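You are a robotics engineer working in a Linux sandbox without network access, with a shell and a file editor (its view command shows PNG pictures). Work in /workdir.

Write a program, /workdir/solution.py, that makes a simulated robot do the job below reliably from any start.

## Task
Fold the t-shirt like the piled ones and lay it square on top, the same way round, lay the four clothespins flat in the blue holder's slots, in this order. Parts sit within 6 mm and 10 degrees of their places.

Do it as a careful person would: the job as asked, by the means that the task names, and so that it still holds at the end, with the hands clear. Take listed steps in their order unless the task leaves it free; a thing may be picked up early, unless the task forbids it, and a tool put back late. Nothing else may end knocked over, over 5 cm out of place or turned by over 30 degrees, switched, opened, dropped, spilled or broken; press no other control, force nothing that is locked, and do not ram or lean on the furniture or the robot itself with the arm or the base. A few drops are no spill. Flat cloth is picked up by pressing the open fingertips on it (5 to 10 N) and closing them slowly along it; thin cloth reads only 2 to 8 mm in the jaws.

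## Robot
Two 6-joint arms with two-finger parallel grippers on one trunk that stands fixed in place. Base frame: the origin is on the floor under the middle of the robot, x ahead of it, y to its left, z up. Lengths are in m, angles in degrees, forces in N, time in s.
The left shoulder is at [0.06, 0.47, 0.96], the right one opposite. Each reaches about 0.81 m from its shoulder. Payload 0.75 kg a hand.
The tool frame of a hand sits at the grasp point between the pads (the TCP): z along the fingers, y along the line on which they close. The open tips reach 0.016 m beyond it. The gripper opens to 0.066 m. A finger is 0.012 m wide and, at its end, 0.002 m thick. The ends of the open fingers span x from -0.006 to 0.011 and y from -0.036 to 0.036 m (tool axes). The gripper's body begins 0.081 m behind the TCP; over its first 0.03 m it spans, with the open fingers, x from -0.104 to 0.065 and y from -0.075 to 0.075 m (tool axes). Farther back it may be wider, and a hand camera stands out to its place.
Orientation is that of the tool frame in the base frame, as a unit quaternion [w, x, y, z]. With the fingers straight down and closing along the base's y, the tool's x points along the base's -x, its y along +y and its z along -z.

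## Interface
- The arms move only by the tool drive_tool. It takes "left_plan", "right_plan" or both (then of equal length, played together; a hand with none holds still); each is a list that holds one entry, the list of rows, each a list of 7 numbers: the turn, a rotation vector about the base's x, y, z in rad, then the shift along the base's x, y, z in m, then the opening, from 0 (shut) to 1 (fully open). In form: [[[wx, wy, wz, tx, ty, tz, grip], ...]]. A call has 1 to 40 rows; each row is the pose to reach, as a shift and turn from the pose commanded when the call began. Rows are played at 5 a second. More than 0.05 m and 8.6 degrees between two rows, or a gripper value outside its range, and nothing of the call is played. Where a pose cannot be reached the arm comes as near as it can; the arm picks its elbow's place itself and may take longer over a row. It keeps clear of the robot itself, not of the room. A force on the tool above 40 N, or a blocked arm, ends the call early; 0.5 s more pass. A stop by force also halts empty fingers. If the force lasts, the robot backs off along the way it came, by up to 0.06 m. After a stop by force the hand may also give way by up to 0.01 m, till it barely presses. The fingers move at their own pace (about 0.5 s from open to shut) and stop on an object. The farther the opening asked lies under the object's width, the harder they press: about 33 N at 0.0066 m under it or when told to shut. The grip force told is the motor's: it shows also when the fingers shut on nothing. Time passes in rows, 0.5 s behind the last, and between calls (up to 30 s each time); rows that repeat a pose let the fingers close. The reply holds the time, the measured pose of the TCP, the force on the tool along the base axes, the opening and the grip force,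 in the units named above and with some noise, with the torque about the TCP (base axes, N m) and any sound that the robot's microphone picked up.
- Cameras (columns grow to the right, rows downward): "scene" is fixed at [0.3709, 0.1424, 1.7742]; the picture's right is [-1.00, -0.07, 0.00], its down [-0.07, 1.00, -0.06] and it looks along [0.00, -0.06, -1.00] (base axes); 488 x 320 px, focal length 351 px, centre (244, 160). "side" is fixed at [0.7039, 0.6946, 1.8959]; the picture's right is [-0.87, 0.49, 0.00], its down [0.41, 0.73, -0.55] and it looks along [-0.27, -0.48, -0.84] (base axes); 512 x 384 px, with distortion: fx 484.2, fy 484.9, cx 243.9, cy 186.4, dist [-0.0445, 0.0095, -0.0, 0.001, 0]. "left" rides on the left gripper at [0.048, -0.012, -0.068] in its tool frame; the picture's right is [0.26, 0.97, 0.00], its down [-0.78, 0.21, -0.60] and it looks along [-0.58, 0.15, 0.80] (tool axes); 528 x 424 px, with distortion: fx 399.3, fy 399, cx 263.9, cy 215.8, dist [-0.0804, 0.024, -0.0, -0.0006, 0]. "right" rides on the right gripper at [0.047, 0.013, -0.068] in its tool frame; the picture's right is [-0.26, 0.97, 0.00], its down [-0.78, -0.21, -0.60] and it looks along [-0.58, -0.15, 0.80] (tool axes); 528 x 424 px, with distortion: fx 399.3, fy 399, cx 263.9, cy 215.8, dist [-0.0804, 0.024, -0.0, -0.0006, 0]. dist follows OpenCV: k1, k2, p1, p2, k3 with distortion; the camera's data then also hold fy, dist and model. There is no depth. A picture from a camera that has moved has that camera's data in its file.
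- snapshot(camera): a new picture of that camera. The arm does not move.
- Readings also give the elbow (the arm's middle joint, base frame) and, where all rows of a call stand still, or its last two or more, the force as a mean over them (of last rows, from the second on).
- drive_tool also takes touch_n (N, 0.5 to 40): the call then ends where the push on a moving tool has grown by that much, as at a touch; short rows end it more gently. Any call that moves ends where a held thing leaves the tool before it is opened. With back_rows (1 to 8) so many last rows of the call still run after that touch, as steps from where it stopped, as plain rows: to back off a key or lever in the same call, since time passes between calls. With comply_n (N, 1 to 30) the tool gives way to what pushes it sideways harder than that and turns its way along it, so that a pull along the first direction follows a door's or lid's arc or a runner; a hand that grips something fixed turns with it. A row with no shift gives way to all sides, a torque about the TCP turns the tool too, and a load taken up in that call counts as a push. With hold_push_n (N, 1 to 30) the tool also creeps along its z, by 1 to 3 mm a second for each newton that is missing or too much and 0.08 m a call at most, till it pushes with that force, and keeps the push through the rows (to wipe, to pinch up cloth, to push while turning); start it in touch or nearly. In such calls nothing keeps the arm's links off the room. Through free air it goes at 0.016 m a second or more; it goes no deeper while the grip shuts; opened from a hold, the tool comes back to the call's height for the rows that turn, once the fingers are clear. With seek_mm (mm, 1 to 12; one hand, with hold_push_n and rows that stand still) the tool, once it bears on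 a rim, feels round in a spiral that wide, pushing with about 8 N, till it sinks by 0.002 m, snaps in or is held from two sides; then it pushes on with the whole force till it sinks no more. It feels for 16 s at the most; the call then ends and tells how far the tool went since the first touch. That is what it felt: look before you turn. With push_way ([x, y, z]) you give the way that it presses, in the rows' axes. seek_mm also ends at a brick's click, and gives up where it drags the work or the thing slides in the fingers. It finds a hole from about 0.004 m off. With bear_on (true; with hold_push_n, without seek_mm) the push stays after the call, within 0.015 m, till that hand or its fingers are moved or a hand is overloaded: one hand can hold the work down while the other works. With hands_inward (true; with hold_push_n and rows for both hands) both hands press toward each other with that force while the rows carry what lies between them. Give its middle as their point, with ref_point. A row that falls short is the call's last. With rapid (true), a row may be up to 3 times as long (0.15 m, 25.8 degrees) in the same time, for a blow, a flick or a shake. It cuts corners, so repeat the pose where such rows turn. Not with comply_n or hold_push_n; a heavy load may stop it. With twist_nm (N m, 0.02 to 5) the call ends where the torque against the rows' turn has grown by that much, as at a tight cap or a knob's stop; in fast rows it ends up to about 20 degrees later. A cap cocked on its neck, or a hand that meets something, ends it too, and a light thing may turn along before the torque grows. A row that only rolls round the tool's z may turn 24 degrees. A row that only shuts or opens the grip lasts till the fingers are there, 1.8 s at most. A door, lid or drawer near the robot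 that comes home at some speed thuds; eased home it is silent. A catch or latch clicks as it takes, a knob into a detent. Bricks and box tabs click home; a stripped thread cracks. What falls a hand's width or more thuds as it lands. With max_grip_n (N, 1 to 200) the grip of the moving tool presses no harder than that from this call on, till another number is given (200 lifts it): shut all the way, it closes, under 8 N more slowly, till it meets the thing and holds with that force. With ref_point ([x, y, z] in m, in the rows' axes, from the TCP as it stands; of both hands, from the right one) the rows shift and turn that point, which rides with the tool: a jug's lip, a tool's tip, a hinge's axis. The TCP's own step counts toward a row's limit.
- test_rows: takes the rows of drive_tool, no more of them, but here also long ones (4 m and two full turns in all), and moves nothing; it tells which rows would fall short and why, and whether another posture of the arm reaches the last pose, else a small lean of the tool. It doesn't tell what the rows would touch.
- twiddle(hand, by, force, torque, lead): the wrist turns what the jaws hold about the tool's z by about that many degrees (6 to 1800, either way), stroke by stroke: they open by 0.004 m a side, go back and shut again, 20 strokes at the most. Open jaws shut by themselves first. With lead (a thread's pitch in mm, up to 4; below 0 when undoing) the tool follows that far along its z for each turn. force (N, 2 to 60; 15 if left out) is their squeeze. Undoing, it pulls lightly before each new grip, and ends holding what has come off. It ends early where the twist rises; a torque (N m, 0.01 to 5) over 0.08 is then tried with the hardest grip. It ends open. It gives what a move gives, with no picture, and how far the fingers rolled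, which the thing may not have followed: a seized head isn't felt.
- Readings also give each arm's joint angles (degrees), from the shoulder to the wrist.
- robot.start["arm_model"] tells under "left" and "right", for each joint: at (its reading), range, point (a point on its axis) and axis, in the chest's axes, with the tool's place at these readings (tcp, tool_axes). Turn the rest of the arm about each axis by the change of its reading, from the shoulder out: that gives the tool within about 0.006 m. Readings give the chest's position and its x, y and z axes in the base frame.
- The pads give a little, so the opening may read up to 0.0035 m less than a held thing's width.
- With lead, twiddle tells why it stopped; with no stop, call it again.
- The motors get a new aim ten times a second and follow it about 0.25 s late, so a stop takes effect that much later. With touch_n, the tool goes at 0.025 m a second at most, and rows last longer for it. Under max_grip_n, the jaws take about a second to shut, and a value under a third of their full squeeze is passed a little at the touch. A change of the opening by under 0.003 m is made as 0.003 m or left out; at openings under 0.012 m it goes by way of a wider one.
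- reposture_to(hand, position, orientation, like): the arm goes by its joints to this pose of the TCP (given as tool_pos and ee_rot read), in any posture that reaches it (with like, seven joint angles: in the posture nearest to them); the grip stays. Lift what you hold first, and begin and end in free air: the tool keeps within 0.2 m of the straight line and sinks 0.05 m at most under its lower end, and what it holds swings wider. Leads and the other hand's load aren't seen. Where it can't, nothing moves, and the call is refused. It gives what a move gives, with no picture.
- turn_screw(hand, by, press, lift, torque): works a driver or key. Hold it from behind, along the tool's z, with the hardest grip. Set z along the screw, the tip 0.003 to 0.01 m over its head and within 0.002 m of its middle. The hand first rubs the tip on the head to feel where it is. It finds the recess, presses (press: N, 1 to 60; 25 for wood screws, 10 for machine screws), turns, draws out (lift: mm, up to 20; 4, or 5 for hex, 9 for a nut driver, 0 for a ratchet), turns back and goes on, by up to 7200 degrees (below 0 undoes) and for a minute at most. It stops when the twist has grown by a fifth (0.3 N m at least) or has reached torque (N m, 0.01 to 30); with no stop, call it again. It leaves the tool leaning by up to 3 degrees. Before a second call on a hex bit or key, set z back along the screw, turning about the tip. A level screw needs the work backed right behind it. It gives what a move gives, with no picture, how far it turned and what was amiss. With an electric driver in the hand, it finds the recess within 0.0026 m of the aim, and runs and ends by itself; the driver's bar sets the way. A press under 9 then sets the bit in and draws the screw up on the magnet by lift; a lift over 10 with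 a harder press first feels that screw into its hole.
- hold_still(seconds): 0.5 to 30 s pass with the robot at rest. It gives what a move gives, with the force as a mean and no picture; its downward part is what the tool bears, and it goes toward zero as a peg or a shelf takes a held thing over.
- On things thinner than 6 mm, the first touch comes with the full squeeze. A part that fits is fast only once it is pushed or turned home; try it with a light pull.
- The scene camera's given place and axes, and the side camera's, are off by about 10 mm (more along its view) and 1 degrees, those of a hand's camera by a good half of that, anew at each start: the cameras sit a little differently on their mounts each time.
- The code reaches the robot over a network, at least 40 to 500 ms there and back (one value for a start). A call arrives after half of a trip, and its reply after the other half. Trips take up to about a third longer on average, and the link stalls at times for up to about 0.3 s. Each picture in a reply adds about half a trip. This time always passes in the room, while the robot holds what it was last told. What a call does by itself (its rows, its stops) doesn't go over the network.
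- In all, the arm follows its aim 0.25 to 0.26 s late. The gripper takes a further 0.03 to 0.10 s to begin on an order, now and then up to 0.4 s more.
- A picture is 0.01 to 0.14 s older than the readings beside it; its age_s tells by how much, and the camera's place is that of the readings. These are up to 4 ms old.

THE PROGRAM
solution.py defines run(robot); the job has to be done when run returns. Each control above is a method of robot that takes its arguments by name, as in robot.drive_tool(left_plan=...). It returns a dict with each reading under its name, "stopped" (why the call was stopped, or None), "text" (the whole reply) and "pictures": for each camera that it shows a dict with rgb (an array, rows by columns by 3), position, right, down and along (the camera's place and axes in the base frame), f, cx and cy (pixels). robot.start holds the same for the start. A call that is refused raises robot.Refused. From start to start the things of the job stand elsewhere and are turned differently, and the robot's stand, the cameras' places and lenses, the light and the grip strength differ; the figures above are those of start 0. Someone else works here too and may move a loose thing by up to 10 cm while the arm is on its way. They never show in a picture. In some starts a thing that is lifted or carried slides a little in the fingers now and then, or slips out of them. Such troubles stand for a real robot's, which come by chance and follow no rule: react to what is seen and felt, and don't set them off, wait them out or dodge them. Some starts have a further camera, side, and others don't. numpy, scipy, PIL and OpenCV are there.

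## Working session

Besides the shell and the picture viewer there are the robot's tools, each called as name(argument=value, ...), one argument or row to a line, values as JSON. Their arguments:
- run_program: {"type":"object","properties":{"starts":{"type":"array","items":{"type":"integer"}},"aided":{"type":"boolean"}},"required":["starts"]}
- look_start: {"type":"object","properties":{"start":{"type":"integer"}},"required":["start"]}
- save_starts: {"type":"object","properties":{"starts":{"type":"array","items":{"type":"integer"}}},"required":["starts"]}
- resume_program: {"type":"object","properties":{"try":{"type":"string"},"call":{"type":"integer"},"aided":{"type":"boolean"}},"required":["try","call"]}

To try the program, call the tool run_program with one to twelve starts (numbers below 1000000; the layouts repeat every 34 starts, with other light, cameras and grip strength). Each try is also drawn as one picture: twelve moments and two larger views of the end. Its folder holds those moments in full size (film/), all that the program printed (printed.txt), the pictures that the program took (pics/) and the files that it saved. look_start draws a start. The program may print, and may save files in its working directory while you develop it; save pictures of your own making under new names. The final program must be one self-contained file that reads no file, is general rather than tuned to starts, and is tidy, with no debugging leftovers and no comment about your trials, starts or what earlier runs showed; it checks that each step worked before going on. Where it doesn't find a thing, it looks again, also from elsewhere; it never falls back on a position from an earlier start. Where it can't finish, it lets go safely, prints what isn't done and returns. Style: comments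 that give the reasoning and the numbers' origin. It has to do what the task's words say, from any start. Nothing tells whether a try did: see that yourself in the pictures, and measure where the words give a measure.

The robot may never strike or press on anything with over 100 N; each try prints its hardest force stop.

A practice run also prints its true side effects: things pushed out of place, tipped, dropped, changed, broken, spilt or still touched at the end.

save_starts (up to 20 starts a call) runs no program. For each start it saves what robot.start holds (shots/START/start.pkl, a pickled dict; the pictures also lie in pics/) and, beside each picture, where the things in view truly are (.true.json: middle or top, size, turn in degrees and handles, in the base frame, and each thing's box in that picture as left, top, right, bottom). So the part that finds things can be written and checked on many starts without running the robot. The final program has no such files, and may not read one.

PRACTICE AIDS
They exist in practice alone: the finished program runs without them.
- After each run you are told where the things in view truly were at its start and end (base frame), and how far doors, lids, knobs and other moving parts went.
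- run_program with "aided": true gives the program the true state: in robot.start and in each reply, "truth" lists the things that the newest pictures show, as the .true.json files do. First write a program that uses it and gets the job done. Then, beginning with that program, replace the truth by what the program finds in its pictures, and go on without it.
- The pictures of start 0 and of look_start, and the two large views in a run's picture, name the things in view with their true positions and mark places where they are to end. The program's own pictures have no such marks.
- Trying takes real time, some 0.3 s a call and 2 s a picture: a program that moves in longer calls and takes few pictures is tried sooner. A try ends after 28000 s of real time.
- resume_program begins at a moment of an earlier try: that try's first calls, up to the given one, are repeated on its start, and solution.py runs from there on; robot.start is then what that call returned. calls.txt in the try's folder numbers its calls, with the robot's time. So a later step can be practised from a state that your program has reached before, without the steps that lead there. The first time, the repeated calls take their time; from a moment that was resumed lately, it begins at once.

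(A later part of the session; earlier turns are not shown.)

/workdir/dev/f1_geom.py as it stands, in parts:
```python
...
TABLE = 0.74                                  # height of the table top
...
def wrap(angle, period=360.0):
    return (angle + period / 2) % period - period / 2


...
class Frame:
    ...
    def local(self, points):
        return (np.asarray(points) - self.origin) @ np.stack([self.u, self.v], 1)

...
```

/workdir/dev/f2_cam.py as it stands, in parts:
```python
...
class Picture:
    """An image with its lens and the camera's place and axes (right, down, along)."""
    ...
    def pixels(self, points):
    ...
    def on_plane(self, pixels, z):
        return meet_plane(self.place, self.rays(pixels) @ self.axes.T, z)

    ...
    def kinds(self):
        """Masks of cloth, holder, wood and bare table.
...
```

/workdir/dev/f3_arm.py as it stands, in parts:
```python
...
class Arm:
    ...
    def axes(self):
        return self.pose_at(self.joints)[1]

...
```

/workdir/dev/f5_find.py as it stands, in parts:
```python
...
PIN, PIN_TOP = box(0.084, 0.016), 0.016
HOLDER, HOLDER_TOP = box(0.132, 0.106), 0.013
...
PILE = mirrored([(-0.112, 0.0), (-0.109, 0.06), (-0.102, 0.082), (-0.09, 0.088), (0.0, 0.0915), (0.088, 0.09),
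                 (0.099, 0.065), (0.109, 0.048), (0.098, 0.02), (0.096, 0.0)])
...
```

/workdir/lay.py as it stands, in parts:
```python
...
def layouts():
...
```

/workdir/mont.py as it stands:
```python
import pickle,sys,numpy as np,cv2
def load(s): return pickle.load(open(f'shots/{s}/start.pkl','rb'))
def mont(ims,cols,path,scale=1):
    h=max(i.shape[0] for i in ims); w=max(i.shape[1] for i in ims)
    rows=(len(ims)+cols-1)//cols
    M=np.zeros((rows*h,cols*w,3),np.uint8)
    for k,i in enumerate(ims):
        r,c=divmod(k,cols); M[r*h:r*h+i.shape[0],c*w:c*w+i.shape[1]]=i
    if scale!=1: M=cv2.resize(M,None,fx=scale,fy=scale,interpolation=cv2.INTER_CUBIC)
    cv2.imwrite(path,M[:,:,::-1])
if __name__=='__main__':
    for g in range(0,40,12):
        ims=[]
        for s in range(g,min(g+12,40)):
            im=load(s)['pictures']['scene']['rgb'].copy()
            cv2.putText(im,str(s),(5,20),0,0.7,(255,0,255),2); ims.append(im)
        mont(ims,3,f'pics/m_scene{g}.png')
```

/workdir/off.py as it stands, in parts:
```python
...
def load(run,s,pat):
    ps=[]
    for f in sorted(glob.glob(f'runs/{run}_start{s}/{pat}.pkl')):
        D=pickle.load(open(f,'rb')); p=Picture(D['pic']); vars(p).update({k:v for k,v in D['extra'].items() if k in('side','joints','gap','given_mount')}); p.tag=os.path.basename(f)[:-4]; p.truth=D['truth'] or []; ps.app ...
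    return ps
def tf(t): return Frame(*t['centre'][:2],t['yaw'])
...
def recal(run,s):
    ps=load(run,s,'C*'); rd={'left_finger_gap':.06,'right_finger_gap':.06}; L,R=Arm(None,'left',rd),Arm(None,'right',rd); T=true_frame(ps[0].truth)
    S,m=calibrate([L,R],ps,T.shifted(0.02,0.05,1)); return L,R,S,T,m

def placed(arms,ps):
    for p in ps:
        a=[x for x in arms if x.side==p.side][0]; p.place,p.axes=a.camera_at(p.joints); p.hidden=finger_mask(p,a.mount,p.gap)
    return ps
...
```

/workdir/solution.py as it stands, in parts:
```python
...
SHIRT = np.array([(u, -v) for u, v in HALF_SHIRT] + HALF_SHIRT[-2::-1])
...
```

```bash
cd /workdir && cat off.py lay.py build.py show.py crop.py; ls runs | tail -30
```

```text
"""offline helpers: load saved hand pictures, recalibrate"""
import pickle,sys,glob,os,time
for f in sorted(glob.glob('dev/f[1-8]*.py')): exec(open(f).read())
np.set_printoptions(suppress=True,linewidth=170,precision=1,legacy='1.25')
from mont import mont
def load(run,s,pat):
    ps=[]
    for f in sorted(glob.glob(f'runs/{run}_start{s}/{pat}.pkl')):
        D=pickle.load(open(f,'rb')); p=Picture(D['pic']); vars(p).update({k:v for k,v in D['extra'].items() if k in('side','joints','gap','given_mount')}); p.tag=os.path.basename(f)[:-4]; p.truth=D['truth'] or []; ps.append(p)
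    return ps
def tf(t): return Frame(*t['centre'][:2],t['yaw'])
def err(a,b,per=360): return None if a is None or b is None else (*(b.local(a.origin)*1000).round().astype(int).tolist(),round(float(wrap(a.yaw-b.yaw,per)),1))
def true_frame(truth):
    sh=[t for t in truth if t['name']=='orange t-shirt'][0]; oc=np.array(sh['own_corners']); o=(oc[0]+oc[1])/2
    return Frame(o[0],o[1],heading_of(np.array(sh['neck'])-o))
def things(p,name): return sorted([t for t in p.truth if t['name']==name],key=lambda t:-t['centre'][2])
def recal(run,s):
    ps=load(run,s,'C*'); rd={'left_finger_gap':.06,'right_finger_gap':.06}; L,R=Arm(None,'left',rd),Arm(None,'right',rd); T=true_frame(ps[0].truth)
    S,m=calibrate([L,R],ps,T.shifted(0.02,0.05,1)); return L,R,S,T,m

def placed(arms,ps):
    for p in ps:
        a=[x for x in arms if x.side==p.side][0]; p.place,p.axes=a.camera_at(p.joints); p.hidden=finger_mask(p,a.mount,p.gap)
    return ps
def masks(p):
    k=p.kinds; m=np.stack([k['wood']*255,k['table']*120+k['cloth']*135,k['holder']*255],-1).astype(np.uint8); m[p.hidden]=p.rgb[p.hidden]//2+70; return m
import json,glob,numpy as np
exec(open('dev/f1_geom.py').read())
def layouts():
    out={}
    for s in range(40):
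        th={}
        for f in glob.glob(f'shots/{s}/pics/*.true.json'):
            d=json.load(open(f)); d=d['things'] if isinstance(d,dict) and 'things' in d else d
            for t in d:
                if 'centre' in t: th[(t['name'],tuple(t['centre']))]=t
        o=out.setdefault(s%34,{}); o.update(th)
    res={}
    for k,th in out.items():
        T=list(th.values()); g=lambda n:[t for t in T if t['name']==n]
        sh=g('orange t-shirt')[0]; oc=np.array(sh['own_corners']); o=(oc[0]+oc[1])/2
        pl=g('folded orange t-shirt'); P=None
        if pl: p=max(pl,key=lambda t:t['centre'][2]); P=Frame(*p['centre'][:2],wrap(p['yaw']+90))
        res[k]=dict(S=Frame(o[0],o[1],heading_of(np.array(sh['neck'])-o)),P=P,pins=g('clothespin'),holder=g('blue holder'),all=T)
    return res
if __name__=='__main__':
    for k,l in sorted(layouts().items()):
        S,P=l['S'],l['P']
        if P is None: print(k,'nopile',S.origin[:2].round(2)); continue
        r=lambda s,p:np.linalg.norm((p-SHOULDER[s])[:2])
        print(f"{k:2d} hem {S.origin[0]:.2f} {S.origin[1]:.2f} {S.yaw:3.0f} pile {P.origin[0]:.2f} {P.origin[1]:5.2f} {P.yaw:3.0f} | R side u=.09/.05/0: {r('right',P(.09,-.09)):.2f} {r('right',P(.05,-.09)):.2f} {r('right',P(0,-.09)):.2f} farmid {r('right',P(.11,0)):.2f} | L far {r('left',P(.1,.07)):.2f} near {r('left',P(-.11,.07)):.2f} | pinsmaxy {max(p['centre'][1] for p in l['pins'])-S.origin[1]:.2f} n{len(l['pins'])}")
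"""build.py part... : joins dev parts into solution.py ('f' = all final parts); start_id maps saved starts"""
import sys,glob,pickle,os,json
ids=json.load(open('ids.json'))
for f in glob.glob('shots/*/start.pkl'):
    s=int(f.split('/')[1])
    if s not in ids.values():
        ids['%.4f_%.4f_%.4f'%tuple(pickle.load(open(f,'rb'))['pictures']['scene']['position'])]=s
json.dump(ids,open('ids.json','w'))
files=[]
for p in sys.argv[1:]: files+=sorted(glob.glob('dev/f[0-9]*.py')) if p=='f' else sorted(glob.glob(f'dev/f[{p[1:]}]_*.py')) if p[0]=='f' else [f'dev/{p}.py']
src=''.join(open(f).read().rstrip('\n')+'\n\n\n' for f in files).rstrip('\n')+'\n'
if 'start_id(' in src:
    src+=f"\nIDS={ids}\ndef start_id(robot):\n    return IDS.get('%.4f_%.4f_%.4f'%tuple(robot.start['pictures']['scene']['position']),-1)\n"
compile(src,'solution.py','exec')
open('solution.py','w').write(src)
"""show.py run tag[,tag..] [starts..]: rectified views around the shirt"""
from scipy.spatial.transform import Rotation as Rot
import sys,glob,pickle,os,numpy as np,cv2
exec(open('dev/cam.py').read())
from mont import mont
run,tags=sys.argv[1],sys.argv[2].split(',')
dirs=[f'runs/{run}_start{s}' for s in sys.argv[3:]] or sorted(glob.glob(f'runs/{run}_*'))
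res=float(os.environ.get('RES',0.0015)); W=float(os.environ.get('W',0.29)); L=float(os.environ.get('L',0.27)); Z=float(os.environ.get('Z',0.745))
ims=[]
for d in dirs:
  for tag in tags:
    f=f'{d}/{tag}.pkl'
    if not os.path.exists(f): ims.append(np.zeros((10,10,3),np.uint8)); continue
    D=pickle.load(open(f,'rb'))
    if os.environ.get('RAW'):
        im=cv2.resize(D['pic']['rgb'],None,fx=float(os.environ['RAW']),fy=float(os.environ['RAW']),interpolation=cv2.INTER_AREA)
    else:
        sh=[t for t in D['truth'] or [] if t['name']=='orange t-shirt']
        c=sh[0]['centre'] if sh else D.get('at',[0.53,0.28])
        im=ortho(D['pic'],Z,(c[0]-L,c[0]+L),(c[1]-W,c[1]+W),res)
    cv2.putText(im,d.split('start')[1]+' '+tag,(3,14),0,0.5,(255,0,255),1); ims.append(im)
mont(ims,int(os.environ.get('C',4)),'pics/a.png')
"""crop.py run tags starts.. : crops of fixed-camera pictures around the shirt (env H half size px, K zoom, C cols)"""
import pickle,cv2,numpy as np,sys,os,glob
from mont import mont
run,tags=sys.argv[1],sys.argv[2].split(','); H=int(os.environ.get('H',80)); K=float(os.environ.get('K',1.5)); ims=[]
for d in [f'runs/{run}_start{s}' for s in sys.argv[3:]] or sorted(glob.glob(f'runs/{run}_*')):
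  for tag in tags:
    if not os.path.exists(f'{d}/{tag}.pkl'): ims.append(np.zeros((10,10,3),np.uint8)); continue
    D=pickle.load(open(f'{d}/{tag}.pkl','rb')); p=D['pic']; sh=[t for t in D['truth'] or [] if t['name']=='orange t-shirt']
    c=np.array(sh[0]['centre'] if sh else [0.62,-0.12,0.85])-p['position']; z=c@p['along']
    x,y=int(p['cx']+p['f']*(c@p['right'])/z),int(p['cy']+p['f']*(c@p['down'])/z); x=min(max(x,0),500)+300; y=min(max(y,0),400)+300
    im=cv2.resize(cv2.copyMakeBorder(p['rgb'],300,400,300,400,0)[y-H:y+H,x-H:x+H],None,fx=K,fy=K,interpolation=cv2.INTER_CUBIC)
    cv2.putText(im,d.split('start')[1]+' '+tag,(3,14),0,0.5,(255,0,255),1); ims.append(im)
mont(ims,int(os.environ.get('C',5)),'pics/a.png')
014_start2
014_start3
014_start33
014_start4
014_start6
014_start8
014_start9
015_start2
016_start2
017_start3
018_start0
018_start10
018_start2
018_start3
018_start30
018_start33
018_start4
018_start7
018_start8
018_start9
019_start0
019_start18
019_start24
019_start33
019_start4
019_start8
020_start0
020_start24
020_start33
020_start8
```

```bash
cd /workdir && ls runs/018_start3 | tr '\n' ' '; grep -v '^  \(refit\|goto\)' runs/018_start3/log.txt | cut -c1-190 | head -90; C=5 RES=0.0016 W=0.2 L=0.25 python3 show.py 018 V2,V2b,V3,V4,V5 3 2 7 30
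```

```text
C0.pkl C1.pkl C2.pkl C3.pkl C4.pkl C5.pkl C6.pkl C7.pkl C8.pkl C9.pkl V1b.pkl V2.pkl V2b.pkl V3.pkl V4.pkl V5.pkl calls.txt down.pkl e1.pkl e2.pkl end.pkl film film.png hl22.pkl hl8.pkl hr22.pkl hr8.pkl log.txt lv.pkl pics printed.txt rv.pkl solution.py top.pkl y0.pkl y1.pkl y2.pkl y3.pkl y4.pkl calib [ 1.7  -0.22  0.14 -3.13 -1.12 -1.59] [ 1.15  0.21  0.01 -3.76  1.05 -1.18] [-1.5  0.4] -0.81 [2.1 1.5 2.2 2.3 3.1 2.3 2.3 1.5 3.4 1.2]
('Y', 0.036, 0.032, 12, 1.4)
pile [0.617, -0.207, 0.771] -73.0
ylim 0.020368909220989242 hem [0.296  0.2159 0.74  ]
>> lv [(0, -167, 2), (0, 167, 2), (347, 253, 3), (347, -252, 3), (435, 0, 2)] 1.0 8
hover t=53.5 w=6314 l tip=[295.5 226.   14.4] z=[ 0.07 -0.12 -0.99] q=[-2. 47. 74. 11. 56. 29.] F=[ 3.9  0.7 -1.3] gap=0.0217 gf=0.1 
low t=54.6 w=6316 l tip=[297.8 228.3   8.7] z=[ 0.08 -0.12 -0.99] q=[-2. 48. 74. 12. 55. 29.] F=[-4.8  0.7  1.6] gap=0.0217 gf=0.1 
pinch t=59.1 w=6344 l tip=[303.3 228.2   3.2] z=[ 0.1  -0.13 -0.99] q=[-2. 48. 74. 12. 54. 29.] F=[-3.1 -0.2  7.3] gap=0.0023 gf=26.1 
down t=65.6 w=6380 l tip=[332.5 -29.   13.7] z=[ 0.77  0.4  -0.5 ] q=[ 41.  66.  58. -69.  60.  71.] F=[ 0.2 -0.8  0.9] gap=0.0023 gf=25.6 
press t=75.9 w=6411 l tip=[223.9  59.5   6.7] z=[ 0.01 -0.01 -1.  ] q=[ 21.  44.  81.   3.  56. -65.] F=[-1.3  0.8  8.2] gap=0.0661 gf=0.0 
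slid t=77.8 w=6424 l tip=[227.3 137.7   6.4] z=[ 0.02 -0.01 -1.  ] q=[ 13.  40.  88.   3.  51. -74.] F=[ 4.2 -3.   5.1] gap=0.0661 gf=0.0 
>> V1b [(1, -86, 2), (17, 140, 19), (357, 21, 14), (330, -176, 2), (424, 70, 2)] 0.76 28
>> rv [(1, -86, 2), (17, 140, 19), (357, 21, 14), (330, -176, 2), (424, 70, 2)] 0.76 28
hover t=91.2 w=6446 l tip=[ 303.1 -226.3   13.7] z=[ 0.42 -0.11 -0.9 ] q=[ 40.  62.  48. -12.  49.  19.] F=[ 2.2 -1.8  0.2] gap=0.0217 gf=0.0 
low t=92.2 w=6449 l tip=[ 302.2 -225.3    7. ] z=[ 0.42 -0.11 -0.9 ] q=[ 40.  62.  48. -12.  48.  19.] F=[-4.6  2.2  8.5] gap=0.0217 gf=0.0 
pinch t=100.1 w=6502 l tip=[ 304.5 -226.3    7. ] z=[ 0.43 -0.12 -0.89] q=[ 40.  62.  48. -12.  47.  20.] F=[-3.   2.3  7. ] gap=0.0027 gf=6.6 
down t=104.2 w=6533 l tip=[331.7  26.1  25.6] z=[ 0.36 -0.61 -0.71] q=[  1.  47.  86.  69.  41. -15.] F=[-3.2 -0.3  1.6] gap=0.0027 gf=6.4 
>> V2 [(3, 10, 7), (18, 141, 19), (355, 30, 20), (362, 85, 17), (424, 59, 2)] 0.51 38
  blob [0.295 0.286 0.74 ] -0.8 len 0.434 wid 0.184 fill 0.9
press t=120.0 w=6578 l tip=[235.   -0.5   7. ] z=[ 0.   -0.25 -0.97] q=[ 15.  43.  84.  21.  51. -84.] F=[-3.2  1.2  7.8] gap=0.0654 gf=0.0 
slid t=122.2 w=6600 l tip=[ 254.2 -162.     7.6] z=[ 0.   -0.24 -0.97] q=[ 30.  60.  50.  16.  64. -62.] F=[-5.6  4.8  6.7] gap=0.0657 gf=0.0 
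>> V2b [(13, -101, 7), (56, 26, 17), (370, -133, 20), (377, -78, 17), (439, -105, 2)] 0.5 38
  blob [0.337 0.161 0.74 ] -6.3 len 0.411 wid 0.192 fill 0.83
  sides [-0.079  0.096] 30 28
  side_axes right 4 0.631
  side_axes left 0 0.383
low t=152.5 w=6651 r tip=[ 22.4 -66.   10.1] z=[ 0.1   0.23 -0.97] q=[  61.   62.   45.    5.   57. -111.] F=[ 1.  -0.1  1.7] gap=0.0319 gf=0.2 
pinch t=155.1 w=6667 r tip=[ 23.7 -54.5   3.3] z=[ 0.1   0.23 -0.97] q=[  62.   66.   38.    5.   60. -110.] F=[-4.6 -8.1  7.7] gap=0.0049 gf=5.6 
low t=162.2 w=6708 l tip=[24.4 85.7 11. ] z=[-0.01 -0.21 -0.98] q=[  29.   26.  118.   24.   33. -172.] F=[-2.8 -0.4  2.4] gap=0.0319 gf=0.1 
pinch t=164.9 w=6723 l tip=[31.8 77.1  8.4] z=[ 0.   -0.22 -0.97] q=[  29.   27.  117.   25.   32. -172.] F=[-0.5  1.1  6.9] gap=0.0049 gf=26.1 
half 0.06756768098267757
top 0.0
top t=171.2 w=6759 l tip=[ -6.5  65.  192.6] z=[ 0.16 -0.54 -0.83] q=[ 23.  -4. 124.  42.  44. -83.] F=[-0.1 -0.7 -2.9] gap=0.0042 gf=26.4 
top t=171.2 w=6759 r tip=[  1.5 -64.2 183.9] z=[ 0.31  0.44 -0.84] q=[63. 40. 58. -2. 49. -4.] F=[ 4.5  7.6 -0.6] gap=0.0046 gf=4.1 
>> top [(-2, -19, 208), (-1, 51, 207), (188, -22, 20), (188, 34, 17), (256, 11, 2)] 0.36 226
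end t=178.2 w=6803 l tip=[192.3  67.6  26.3] z=[ 0.22 -0.65 -0.73] q=[ 12.  45.  88.  67.  41. -25.] F=[-5.1  0.5  1.8] gap=0.0038 gf=25.8 
end t=178.2 w=6803 r tip=[186.6 -68.   35.8] z=[ 0.54  0.54 -0.64] q=[ 48.  63.  51. -10.  15.  92.] F=[ 1.3 -1.2  1.1] gap=0.0042 gf=4.0 
>> down [(236, -90, 23), (211, 82, 25), (195, -22, 18), (196, 34, 12), (260, 13, 2)] 0.29 57
  blob [0.401 0.183 0.74 ] -16.6 len 0.238 wid 0.203 fill 0.79
>> V3 [(220, -70, 8), (167, 86, 29), (167, -11, 19), (156, 43, 12), (224, 35, 2)] 0.3 47
press t=201.4 w=6852 l tip=[117.4   1.3  11.6] z=[-0.  0. -1.] q=[  34.   55.   59.    3.   68. -114.] F=[-0.4  0.6  4.8] gap=0.0657 gf=0.1 
slid t=210.2 w=6910 l tip=[ 23.6 -50.8  10.8] z=[-0.01  0.01 -1.  ] q=[42. 43. 82.  3. 57. 97.] F=[-2.9  4.5  7.4] gap=0.0657 gf=0.1 
  blob [0.282 0.109 0.74 ] 10.3 len 0.24 wid 0.224 fill 0.77
>> V4 [(38, 89, 4), (67, -74, 27), (81, 19, 16), (86, -35, 9), (17, -14, 2)] 0.31 46
  sides [-0.111  0.102] 22 43
  side_axes right 0 0.57
  side_axes left 0 0.367
low t=243.5 w=6949 r tip=[ 51.1 -95.6  23.4] z=[-0.04  0.3  -0.95] q=[  54.   47.   73.   20.   46. -143.] F=[0.3 0.1 1.5] gap=0.0399 gf=0.0 
pinch t=246.1 w=6963 r tip=[ 56.8 -85.7   6.7] z=[-0.03  0.31 -0.95] q=[  55.   51.   70.   20.   46. -143.] F=[-1.8 -5.7  7.6] gap=0.0027 gf=25.6 
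low t=249.1 w=6983 l tip=[48.8 86.6 15.4] z=[ 0.06 -0.3  -0.95] q=[  39.   21.  129.   37.   21. -159.] F=[-1.2  0.8  1.3] gap=0.0399 gf=0.1 
pinch t=251.8 w=6996 l tip=[51.6 73.2  6.5] z=[ 0.07 -0.29 -0.95] q=[  40.   24.  126.   36.   20. -157.] F=[-2.7  4.3  7.9] gap=0.0084 gf=7.3 
half 0.0812341571162888
s 0.08
hang t=258.3 w=7029 l tip=[ 58.3  81.9 251.1] z=[ 0.32 -0.45 -0.84] q=[ 33.  -7. 115.  20.  43. -41.] F=[ 0.6  0.4 -3. ] gap=0.0076 gf=5.3 
hang t=258.3 w=7029 r tip=[ 56.5 -74.4 246.7] z=[ 0.14  0.52 -0.84] q=[ 51.  34.  57.  18.  58. -39.] F=[-1.2 -1.1 -3.1] gap=0.0023 gf=25.8 
laid t=269.9 w=7079 l tip=[ 16.6 145.4  67.6] z=[ 0.57 -0.55 -0.6 ] q=[44. 64. 45. -1. 19. 86.] F=[ 1.3 -1.7  0.5] gap=0.0068 gf=3.4 
laid t=269.9 w=7079 r tip=[ 14.6 -19.8  72.9] z=[ 0.1   0.67 -0.74] q=[  9.  55.  56.  50.  61. -10.] F=[-7.5 -0.1  1.6] gap=0.0023 gf=26.0 
>> y1 [(24, 150, 66), (-7, -4, 53), (-42, 82, 50), (-63, 29, 47), (27, 58, 92)] 0.26 93
>> y2 [(46, 126, 16), (-6, -7, 53), (-41, 82, 51), (-62, 28, 47), (37, 52, 74)] 0.26 88
dragged t=286.4 w=7159 r tip=[ 69.2 -79.4  64.2] z=[ 0.29  0.58 -0.76] q=[ 6. 62. 42. 44. 56. -1.] F=[-9.7 -0.9  1. ] gap=0.0023 gf=26.5 
>> y3 [(96, 94, 29), (43, -59, 47), (19, 35, 50), (-9, -17, 47), (97, 13, 43)] 0.28 80
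>> V5 [(97, 95, 29), (42, -58, 47), (19, 35, 50), (-9, -17, 47), (99, 16, 43)] 0.29 79
```

View /workdir/pics/a.png

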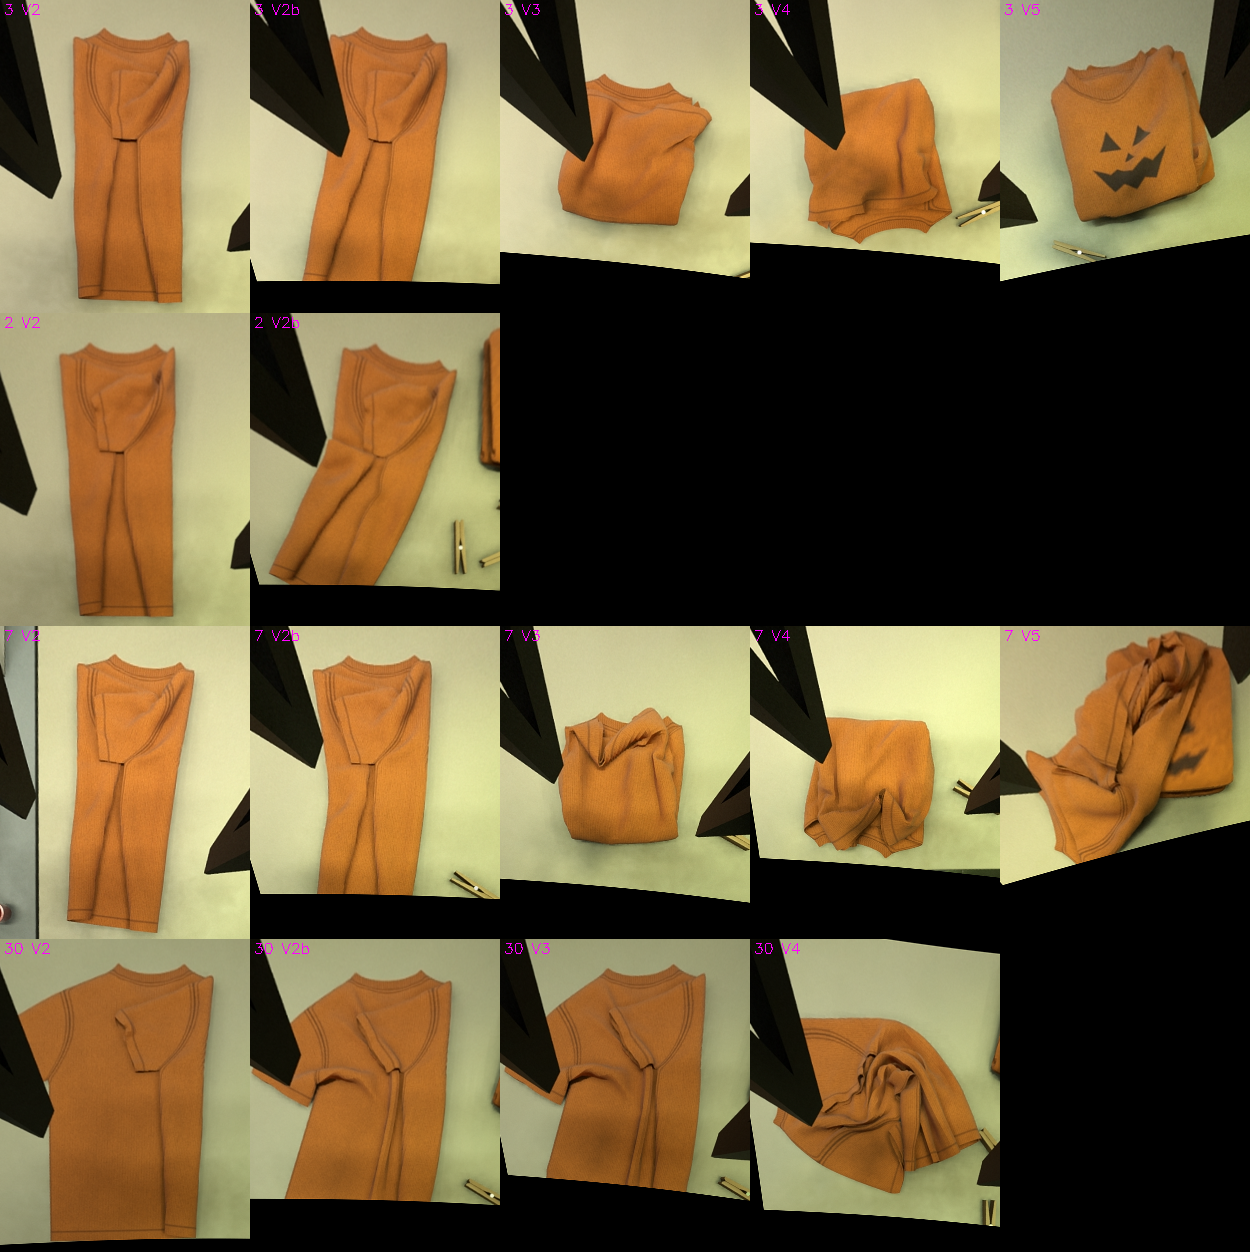

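```bash
cd /workdir && python3 lay.py
```

```text
Traceback (most recent call last):
  File "/workdir/lay.py", line 25, in <module>
    print(f"{k:2d} hem {S.origin[0]:.2f} {S.origin[1]:.2f} {S.yaw:3.0f} pile {P.origin[0]:.2f} {P.origin[1]:5.2f} {P.yaw:3.0f} | R side u=.09/.05/0: {r('right',P(.09,-.09)):.2f} {r('right',P(.05,-.09)):.2f} {r('right',P(0,-.09)):.2f} farmid {r('right',P(.11,0)):.2f} | L far {r('left',P(.1,.07)):.2f} near {r('left',P(-.11,.07)):.2f} | pinsmaxy {max(p['centre'][1] for p in l['pins'])-S.origin[1]:.2f} n{len(l['pins'])}")
                                                                                                                                                      ~^^^^^^^^^^^^^^^^^^^^^
  File "/workdir/lay.py", line 24, in <lambda>
    r=lambda s,p:np.linalg.norm((p-SHOULDER[s])[:2])
                                   ^^^^^^^^
NameError: name 'SHOULDER' is not defined
```

```bash
cd /workdir && cat > t.py <<'EOF'
from off import *
import lay
LL=lay.layouts(); ims=[]
K=300
def px(p): return (int((0.42-p[1])*K*0.8), int((0.9-p[0])*K*0.8))
def poly(im,F,P,c,fill=True):
    pts=np.array([px(F(u,v)) for u,v in P]); (cv2.fillPoly(im,[pts],c) if fill else cv2.polylines(im,[pts],True,c,1))
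for k,l in sorted(LL.items()):
    im=np.full((185,205,3),235,np.uint8); S,P=l['S'],l['P']
    for y in (0.2,0,-0.2): cv2.line(im,px((0.9,y)),px((0.1,y)),(200,200,200))
    for x in (0.3,0.5,0.7): cv2.line(im,px((x,0.5)),px((x,-0.5)),(200,200,200))
    poly(im,S,SHIRT,(250,190,140))
    cv2.line(im,px(S(-0.05,0.3)),px(S(-0.05,-0.8)),(0,0,0))
    if P is not None: poly(im,P,PILE,(230,110,30))
    for t in l['holder'][:1]: poly(im,tf(t),HOLDER,(60,90,220))
    for t in l['pins']: poly(im,tf(t),PIN,(110,80,20))
    cv2.putText(im,str(k),(3,14),0,0.5,(255,0,255),1); ims.append(im)
mont(ims,7,'pics/a.png')
print(sorted({t['name'] for l in LL.values() for t in l['all']}))
for k,l in sorted(LL.items()):
    if l['holder']: H=tf(l['holder'][0]); print(k,(l['S'].local(H.origin)*1000).round(),round(wrap(H.yaw-l['S'].yaw,180)),end='; ')
EOF
python3 t.py
```

```text
['blue holder', 'clothespin', 'folded orange t-shirt', 'orange t-shirt']
0 [  45. -543.] -86; 1 [  61. -544.] -80; 2 [ 100. -480.] 90; 3 [  75. -495.] 0; 4 [  62. -538.] 89; 5 [ -85. -434.] 86; 6 [  84. -533.] -9; 7 [  88. -532.] -84; 8 [ 104. -561.] 6; 9 [  87. -544.] 3; 10 [  13. -543.] -84; 11 [  82. -586.] 3; 12 [  48. -529.] 15; 13 [  56. -537.] -84; 14 [  97. -523.] 59; 15 [ 127. -501.] 81; 16 [  44. -546.] 76; 17 [ -13. -500.] -86; 18 [  73. -530.] -89; 19 [  70. -497.] -4; 20 [ 123. -545.] -8; 21 [  79. -496.] 74; 22 [  12. -543.] -82; 23 [  62. -496.] 22; 24 [  -6. -494.] 17; 25 [  73. -496.] 87; 26 [  56. -514.] -59; 27 [  58. -494.] -86; 28 [  97. -542.] 84; 29 [  68. -512.] -23; 30 [  -2. -536.] 11; 31 [  94. -516.] -34; 32 [  47. -518.] -5; 33 [  73. -478.] -80; 
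```

View /workdir/pics/a.png

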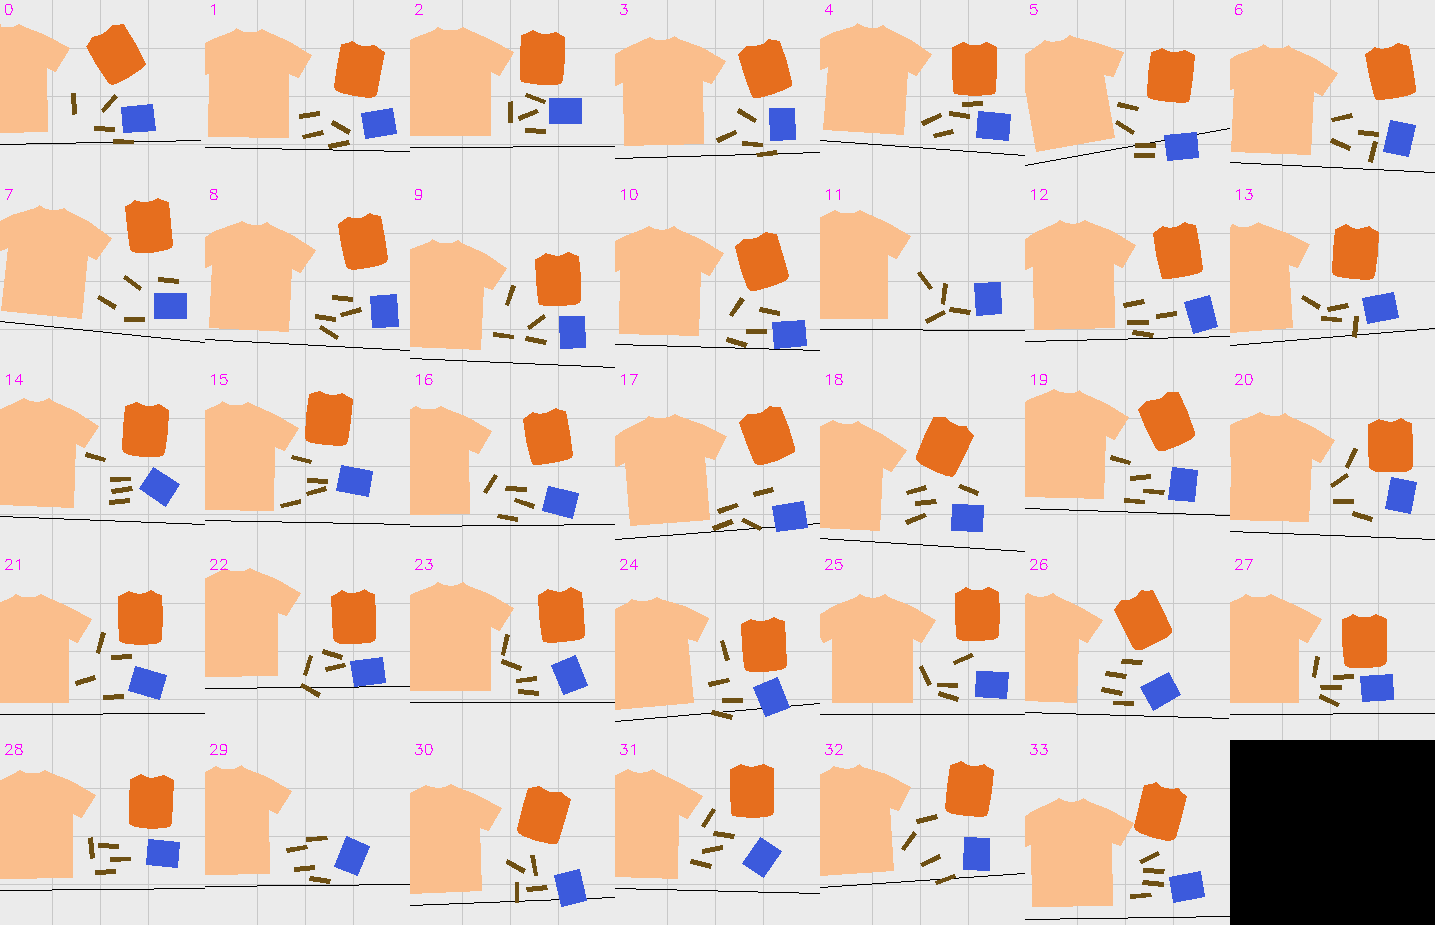

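```bash
cd /workdir && cat > t.py <<'EOF'
from off import *
import lay
LL=lay.layouts(); ims=[]
for s in range(40):
    st=pickle.load(open(f'shots/{s}/start.pkl','rb')); p=Picture(st['pictures']['scene']); l=LL[s%34]; S=l['S']
    h,w=p.rgb.shape[:2]; c=p.on_plane([[0,0],[w,0],[w,h],[0,h]],TABLE)
    def inside(pts): q=p.pixels(np.array(pts)); return round(float(np.minimum(q,[w,h]-q).min()))
    print(s,(p.place*100).round(),round(p.K[0,0]),(w,h),'tilt',round(np.degrees(np.arccos(-p.axes[2,2]))),'mm/px',round((p.place[2]-TABLE)/p.K[0,0]*1000,1),'margins shirt',inside([S(u,v) for u,v in SHIRT]),'pile',l['P'] and inside([l['P'](u,v,0.06) for u,v in PILE]), 'side' in st['pictures'])
    if s<12: ims.append(p.rgb)
mont([cv2.resize(i,None,fx=.7,fy=.7) for i in ims],4,'pics/a.png')
EOF
python3 t.py
```

```text
0 [ 37.  14. 177.] 351 (488, 320) tilt 3 mm/px 2.9 margins shirt -32 pile 59 True
1 [ 54.  23. 207.] 440 (488, 320) tilt 15 mm/px 3.0 margins shirt -73 pile 86 True
2 [ 36.   8. 174.] 292 (488, 320) tilt 3 mm/px 3.4 margins shirt -18 pile 95 True
3 [ 53. -10. 170.] 408 (488, 320) tilt 15 mm/px 2.4 margins shirt 10 pile -85 True
4 [ 69.   7. 205.] 440 (488, 320) tilt 18 mm/px 3.0 margins shirt -39 pile 34 True
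5 [  7.  12. 209.] 440 (488, 320) tilt 11 mm/px 3.1 margins shirt 49 pile 19 True
6 [ 25.   6. 175.] 330 (488, 320) tilt 7 mm/px 3.1 margins shirt 12 pile 23 True
7 [ 34.   2. 176.] 318 (488, 320) tilt 3 mm/px 3.2 margins shirt 28 pile 33 True
8 [ 39. -13. 211.] 440 (488, 320) tilt 5 mm/px 3.1 margins shirt 46 pile -4 True
9 [  1.  13. 170.] 432 (488, 320) tilt 20 mm/px 2.2 margins shirt -23 pile 15 True
10 [ 13.   9. 175.] 440 (488, 320) tilt 13 mm/px 2.3 margins shirt -27 pile -11 True
11 [ 53.  12. 175.] 322 (488, 320) tilt 14 mm/px 3.1 margins shirt -63 pile None True
12 [ 56.   3. 172.] 378 (488, 320) tilt 18 mm/px 2.6 margins shirt -78 pile -16 True
13 [ 48.   2. 176.] 440 (488, 320) tilt 11 mm/px 2.3 margins shirt -21 pile -73 True
14 [ 77.   3. 203.] 440 (488, 320) tilt 21 mm/px 2.9 margins shirt -22 pile 1 True
15 [ 32.  26. 209.] 440 (488, 320) tilt 12 mm/px 3.1 margins shirt -4 pile 72 True
16 [ 15.  14. 177.] 430 (488, 320) tilt 11 mm/px 2.4 margins shirt -18 pile -33 True
17 [ 16.  12. 173.] 364 (488, 320) tilt 14 mm/px 2.7 margins shirt 18 pile 14 True
18 [ 34.  11. 210.] 378 (488, 320) tilt 7 mm/px 3.6 margins shirt -39 pile 128 True
19 [ 42. -12. 175.] 368 (488, 320) tilt 8 mm/px 2.7 margins shirt 30 pile 11 True
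20 [ 36.   1. 175.] 303 (488, 320) tilt 3 mm/px 3.3 margins shirt -23 pile 94 True
21 [ 56.  12. 169.] 374 (488, 320) tilt 19 mm/px 2.5 margins shirt -82 pile -30 True
22 [ 62. -20. 173.] 413 (488, 320) tilt 19 mm/px 2.4 margins shirt -6 pile -58 True
23 [ 14.  -5. 174.] 347 (488, 320) tilt 16 mm/px 2.9 margins shirt 37 pile 60 True
24 [ 10.  25. 208.] 440 (488, 320) tilt 13 mm/px 3.0 margins shirt 43 pile 24 True
25 [ 50.   7. 170.] 344 (488, 320) tilt 15 mm/px 2.8 margins shirt -54 pile 3 True
26 [ 21.  21. 176.] 419 (488, 320) tilt 12 mm/px 2.4 margins shirt -12 pile 7 True
27 [ 25.  22. 173.] 440 (488, 320) tilt 14 mm/px 2.3 margins shirt -58 pile 27 True
28 [ 40. -14. 176.] 322 (488, 320) tilt 9 mm/px 3.2 margins shirt 5 pile 60 True
29 [ 58.   2. 173.] 440 (488, 320) tilt 16 mm/px 2.3 margins shirt -34 pile None True
30 [ 11.   6. 176.] 440 (488, 320) tilt 10 mm/px 2.3 margins shirt -15 pile -27 True
31 [ 62.  25. 167.] 311 (488, 320) tilt 23 mm/px 3.0 margins shirt -85 pile 56 True
32 [ 67.  -2. 170.] 410 (488, 320) tilt 22 mm/px 2.3 margins shirt -42 pile -102 True
33 [ 53.  14. 168.] 342 (488, 320) tilt 22 mm/px 2.7 margins shirt -58 pile -19 True
34 [  3.  14. 208.] 440 (488, 320) tilt 16 mm/px 3.1 margins shirt 55 pile 35 True
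35 [ -3.   7. 206.] 440 (488, 320) tilt 17 mm/px 3.0 margins shirt 58 pile 35 True
36 [ 48.  20. 170.] 313 (488, 320) tilt 15 mm/px 3.1 margins shirt -65 pile 92 True
37 [ 56. -16. 170.] 384 (488, 320) tilt 18 mm/px 2.5 margins shirt 31 pile -65 True
38 [ 18.  -8. 175.] 379 (488, 320) tilt 13 mm/px 2.7 margins shirt 22 pile 53 True
39 [  9.   3. 210.] 440 (488, 320) tilt 8 mm/px 3.1 margins shirt 23 pile 16 True
```

View /workdir/pics/a.png

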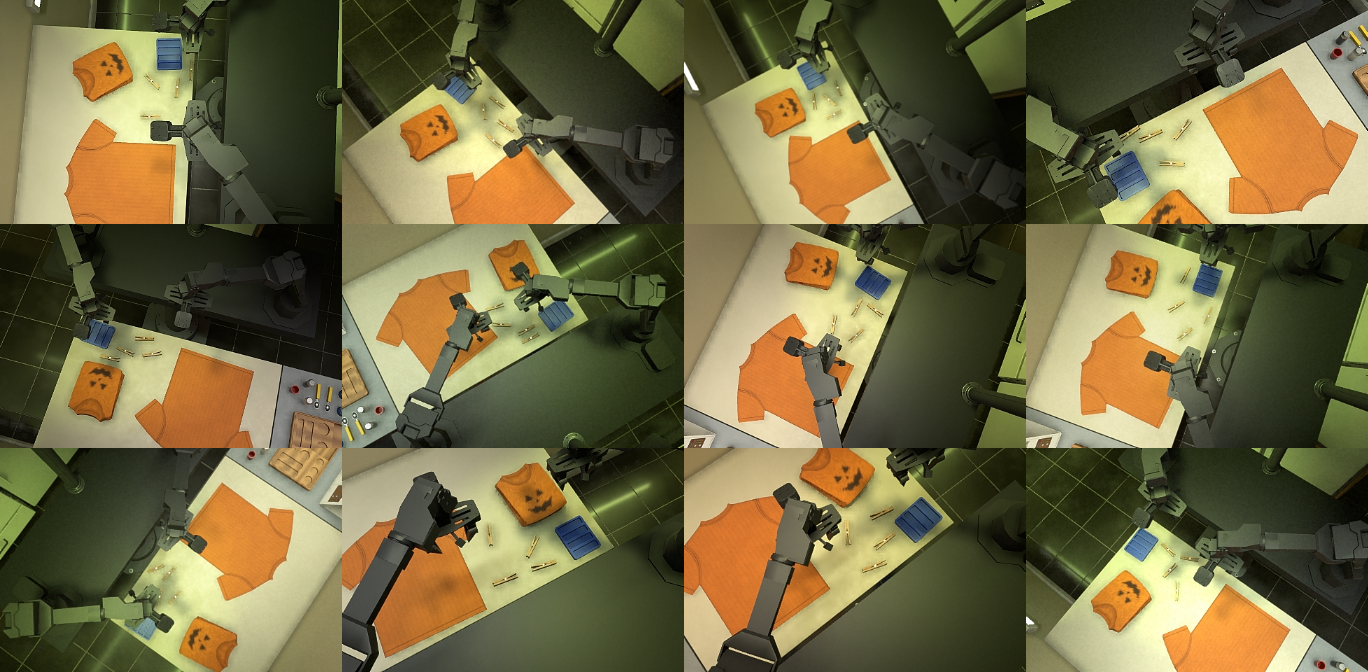

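```bash
cd /workdir && cat > t.py <<'EOF'
from off import *
import itertools
data={}
for s in (0,4,8,18,24,33):
    L,R,S,T,m=recal('019',s); ps=placed([L,R],load('019',s,'[SPK]*'))
    data[s]=(ps,S,T)
    ps0=placed([L,R],load('019',s,'C*')); data[s]=(ps+ps0,S,T)
    g=[np.percentile(p.rgb[...,1][~p.hidden&(p.kinds['table'])],[1,50,90]) for p in ps if p.kinds['table'].any()]
    print(s,len(ps),np.min(g,0),np.median(g,0))
pickle.dump({s:([(dict(vars(p))) for p in ps],S.__dict__,T.__dict__) for s,(ps,S,T) in data.items()},open('/tmp/d19.pkl','wb'))
ims=[]
for s,(ps,S,T) in data.items():
    for p in [ps[1],ps[5],ps[-3]]: ims.append(cv2.resize(p.rgb,None,fx=.42,fy=.42))
mont(ims,6,'pics/a.png')
EOF
python3 t.py
```

```text
0 14 [ 86. 124. 160.] [ 87.  146.5 179.5]
4 16 [ 86. 148. 185.] [ 88.5 163.  200.5]
8 19 [ 87. 159. 191.] [ 88. 183. 211.]
18 16 [ 86. 149. 172.] [ 89. 161. 199.]
24 9 [ 89. 164. 190.] [100. 176. 213.]
33 17 [ 86. 149. 187.] [ 87. 165. 202.]
```

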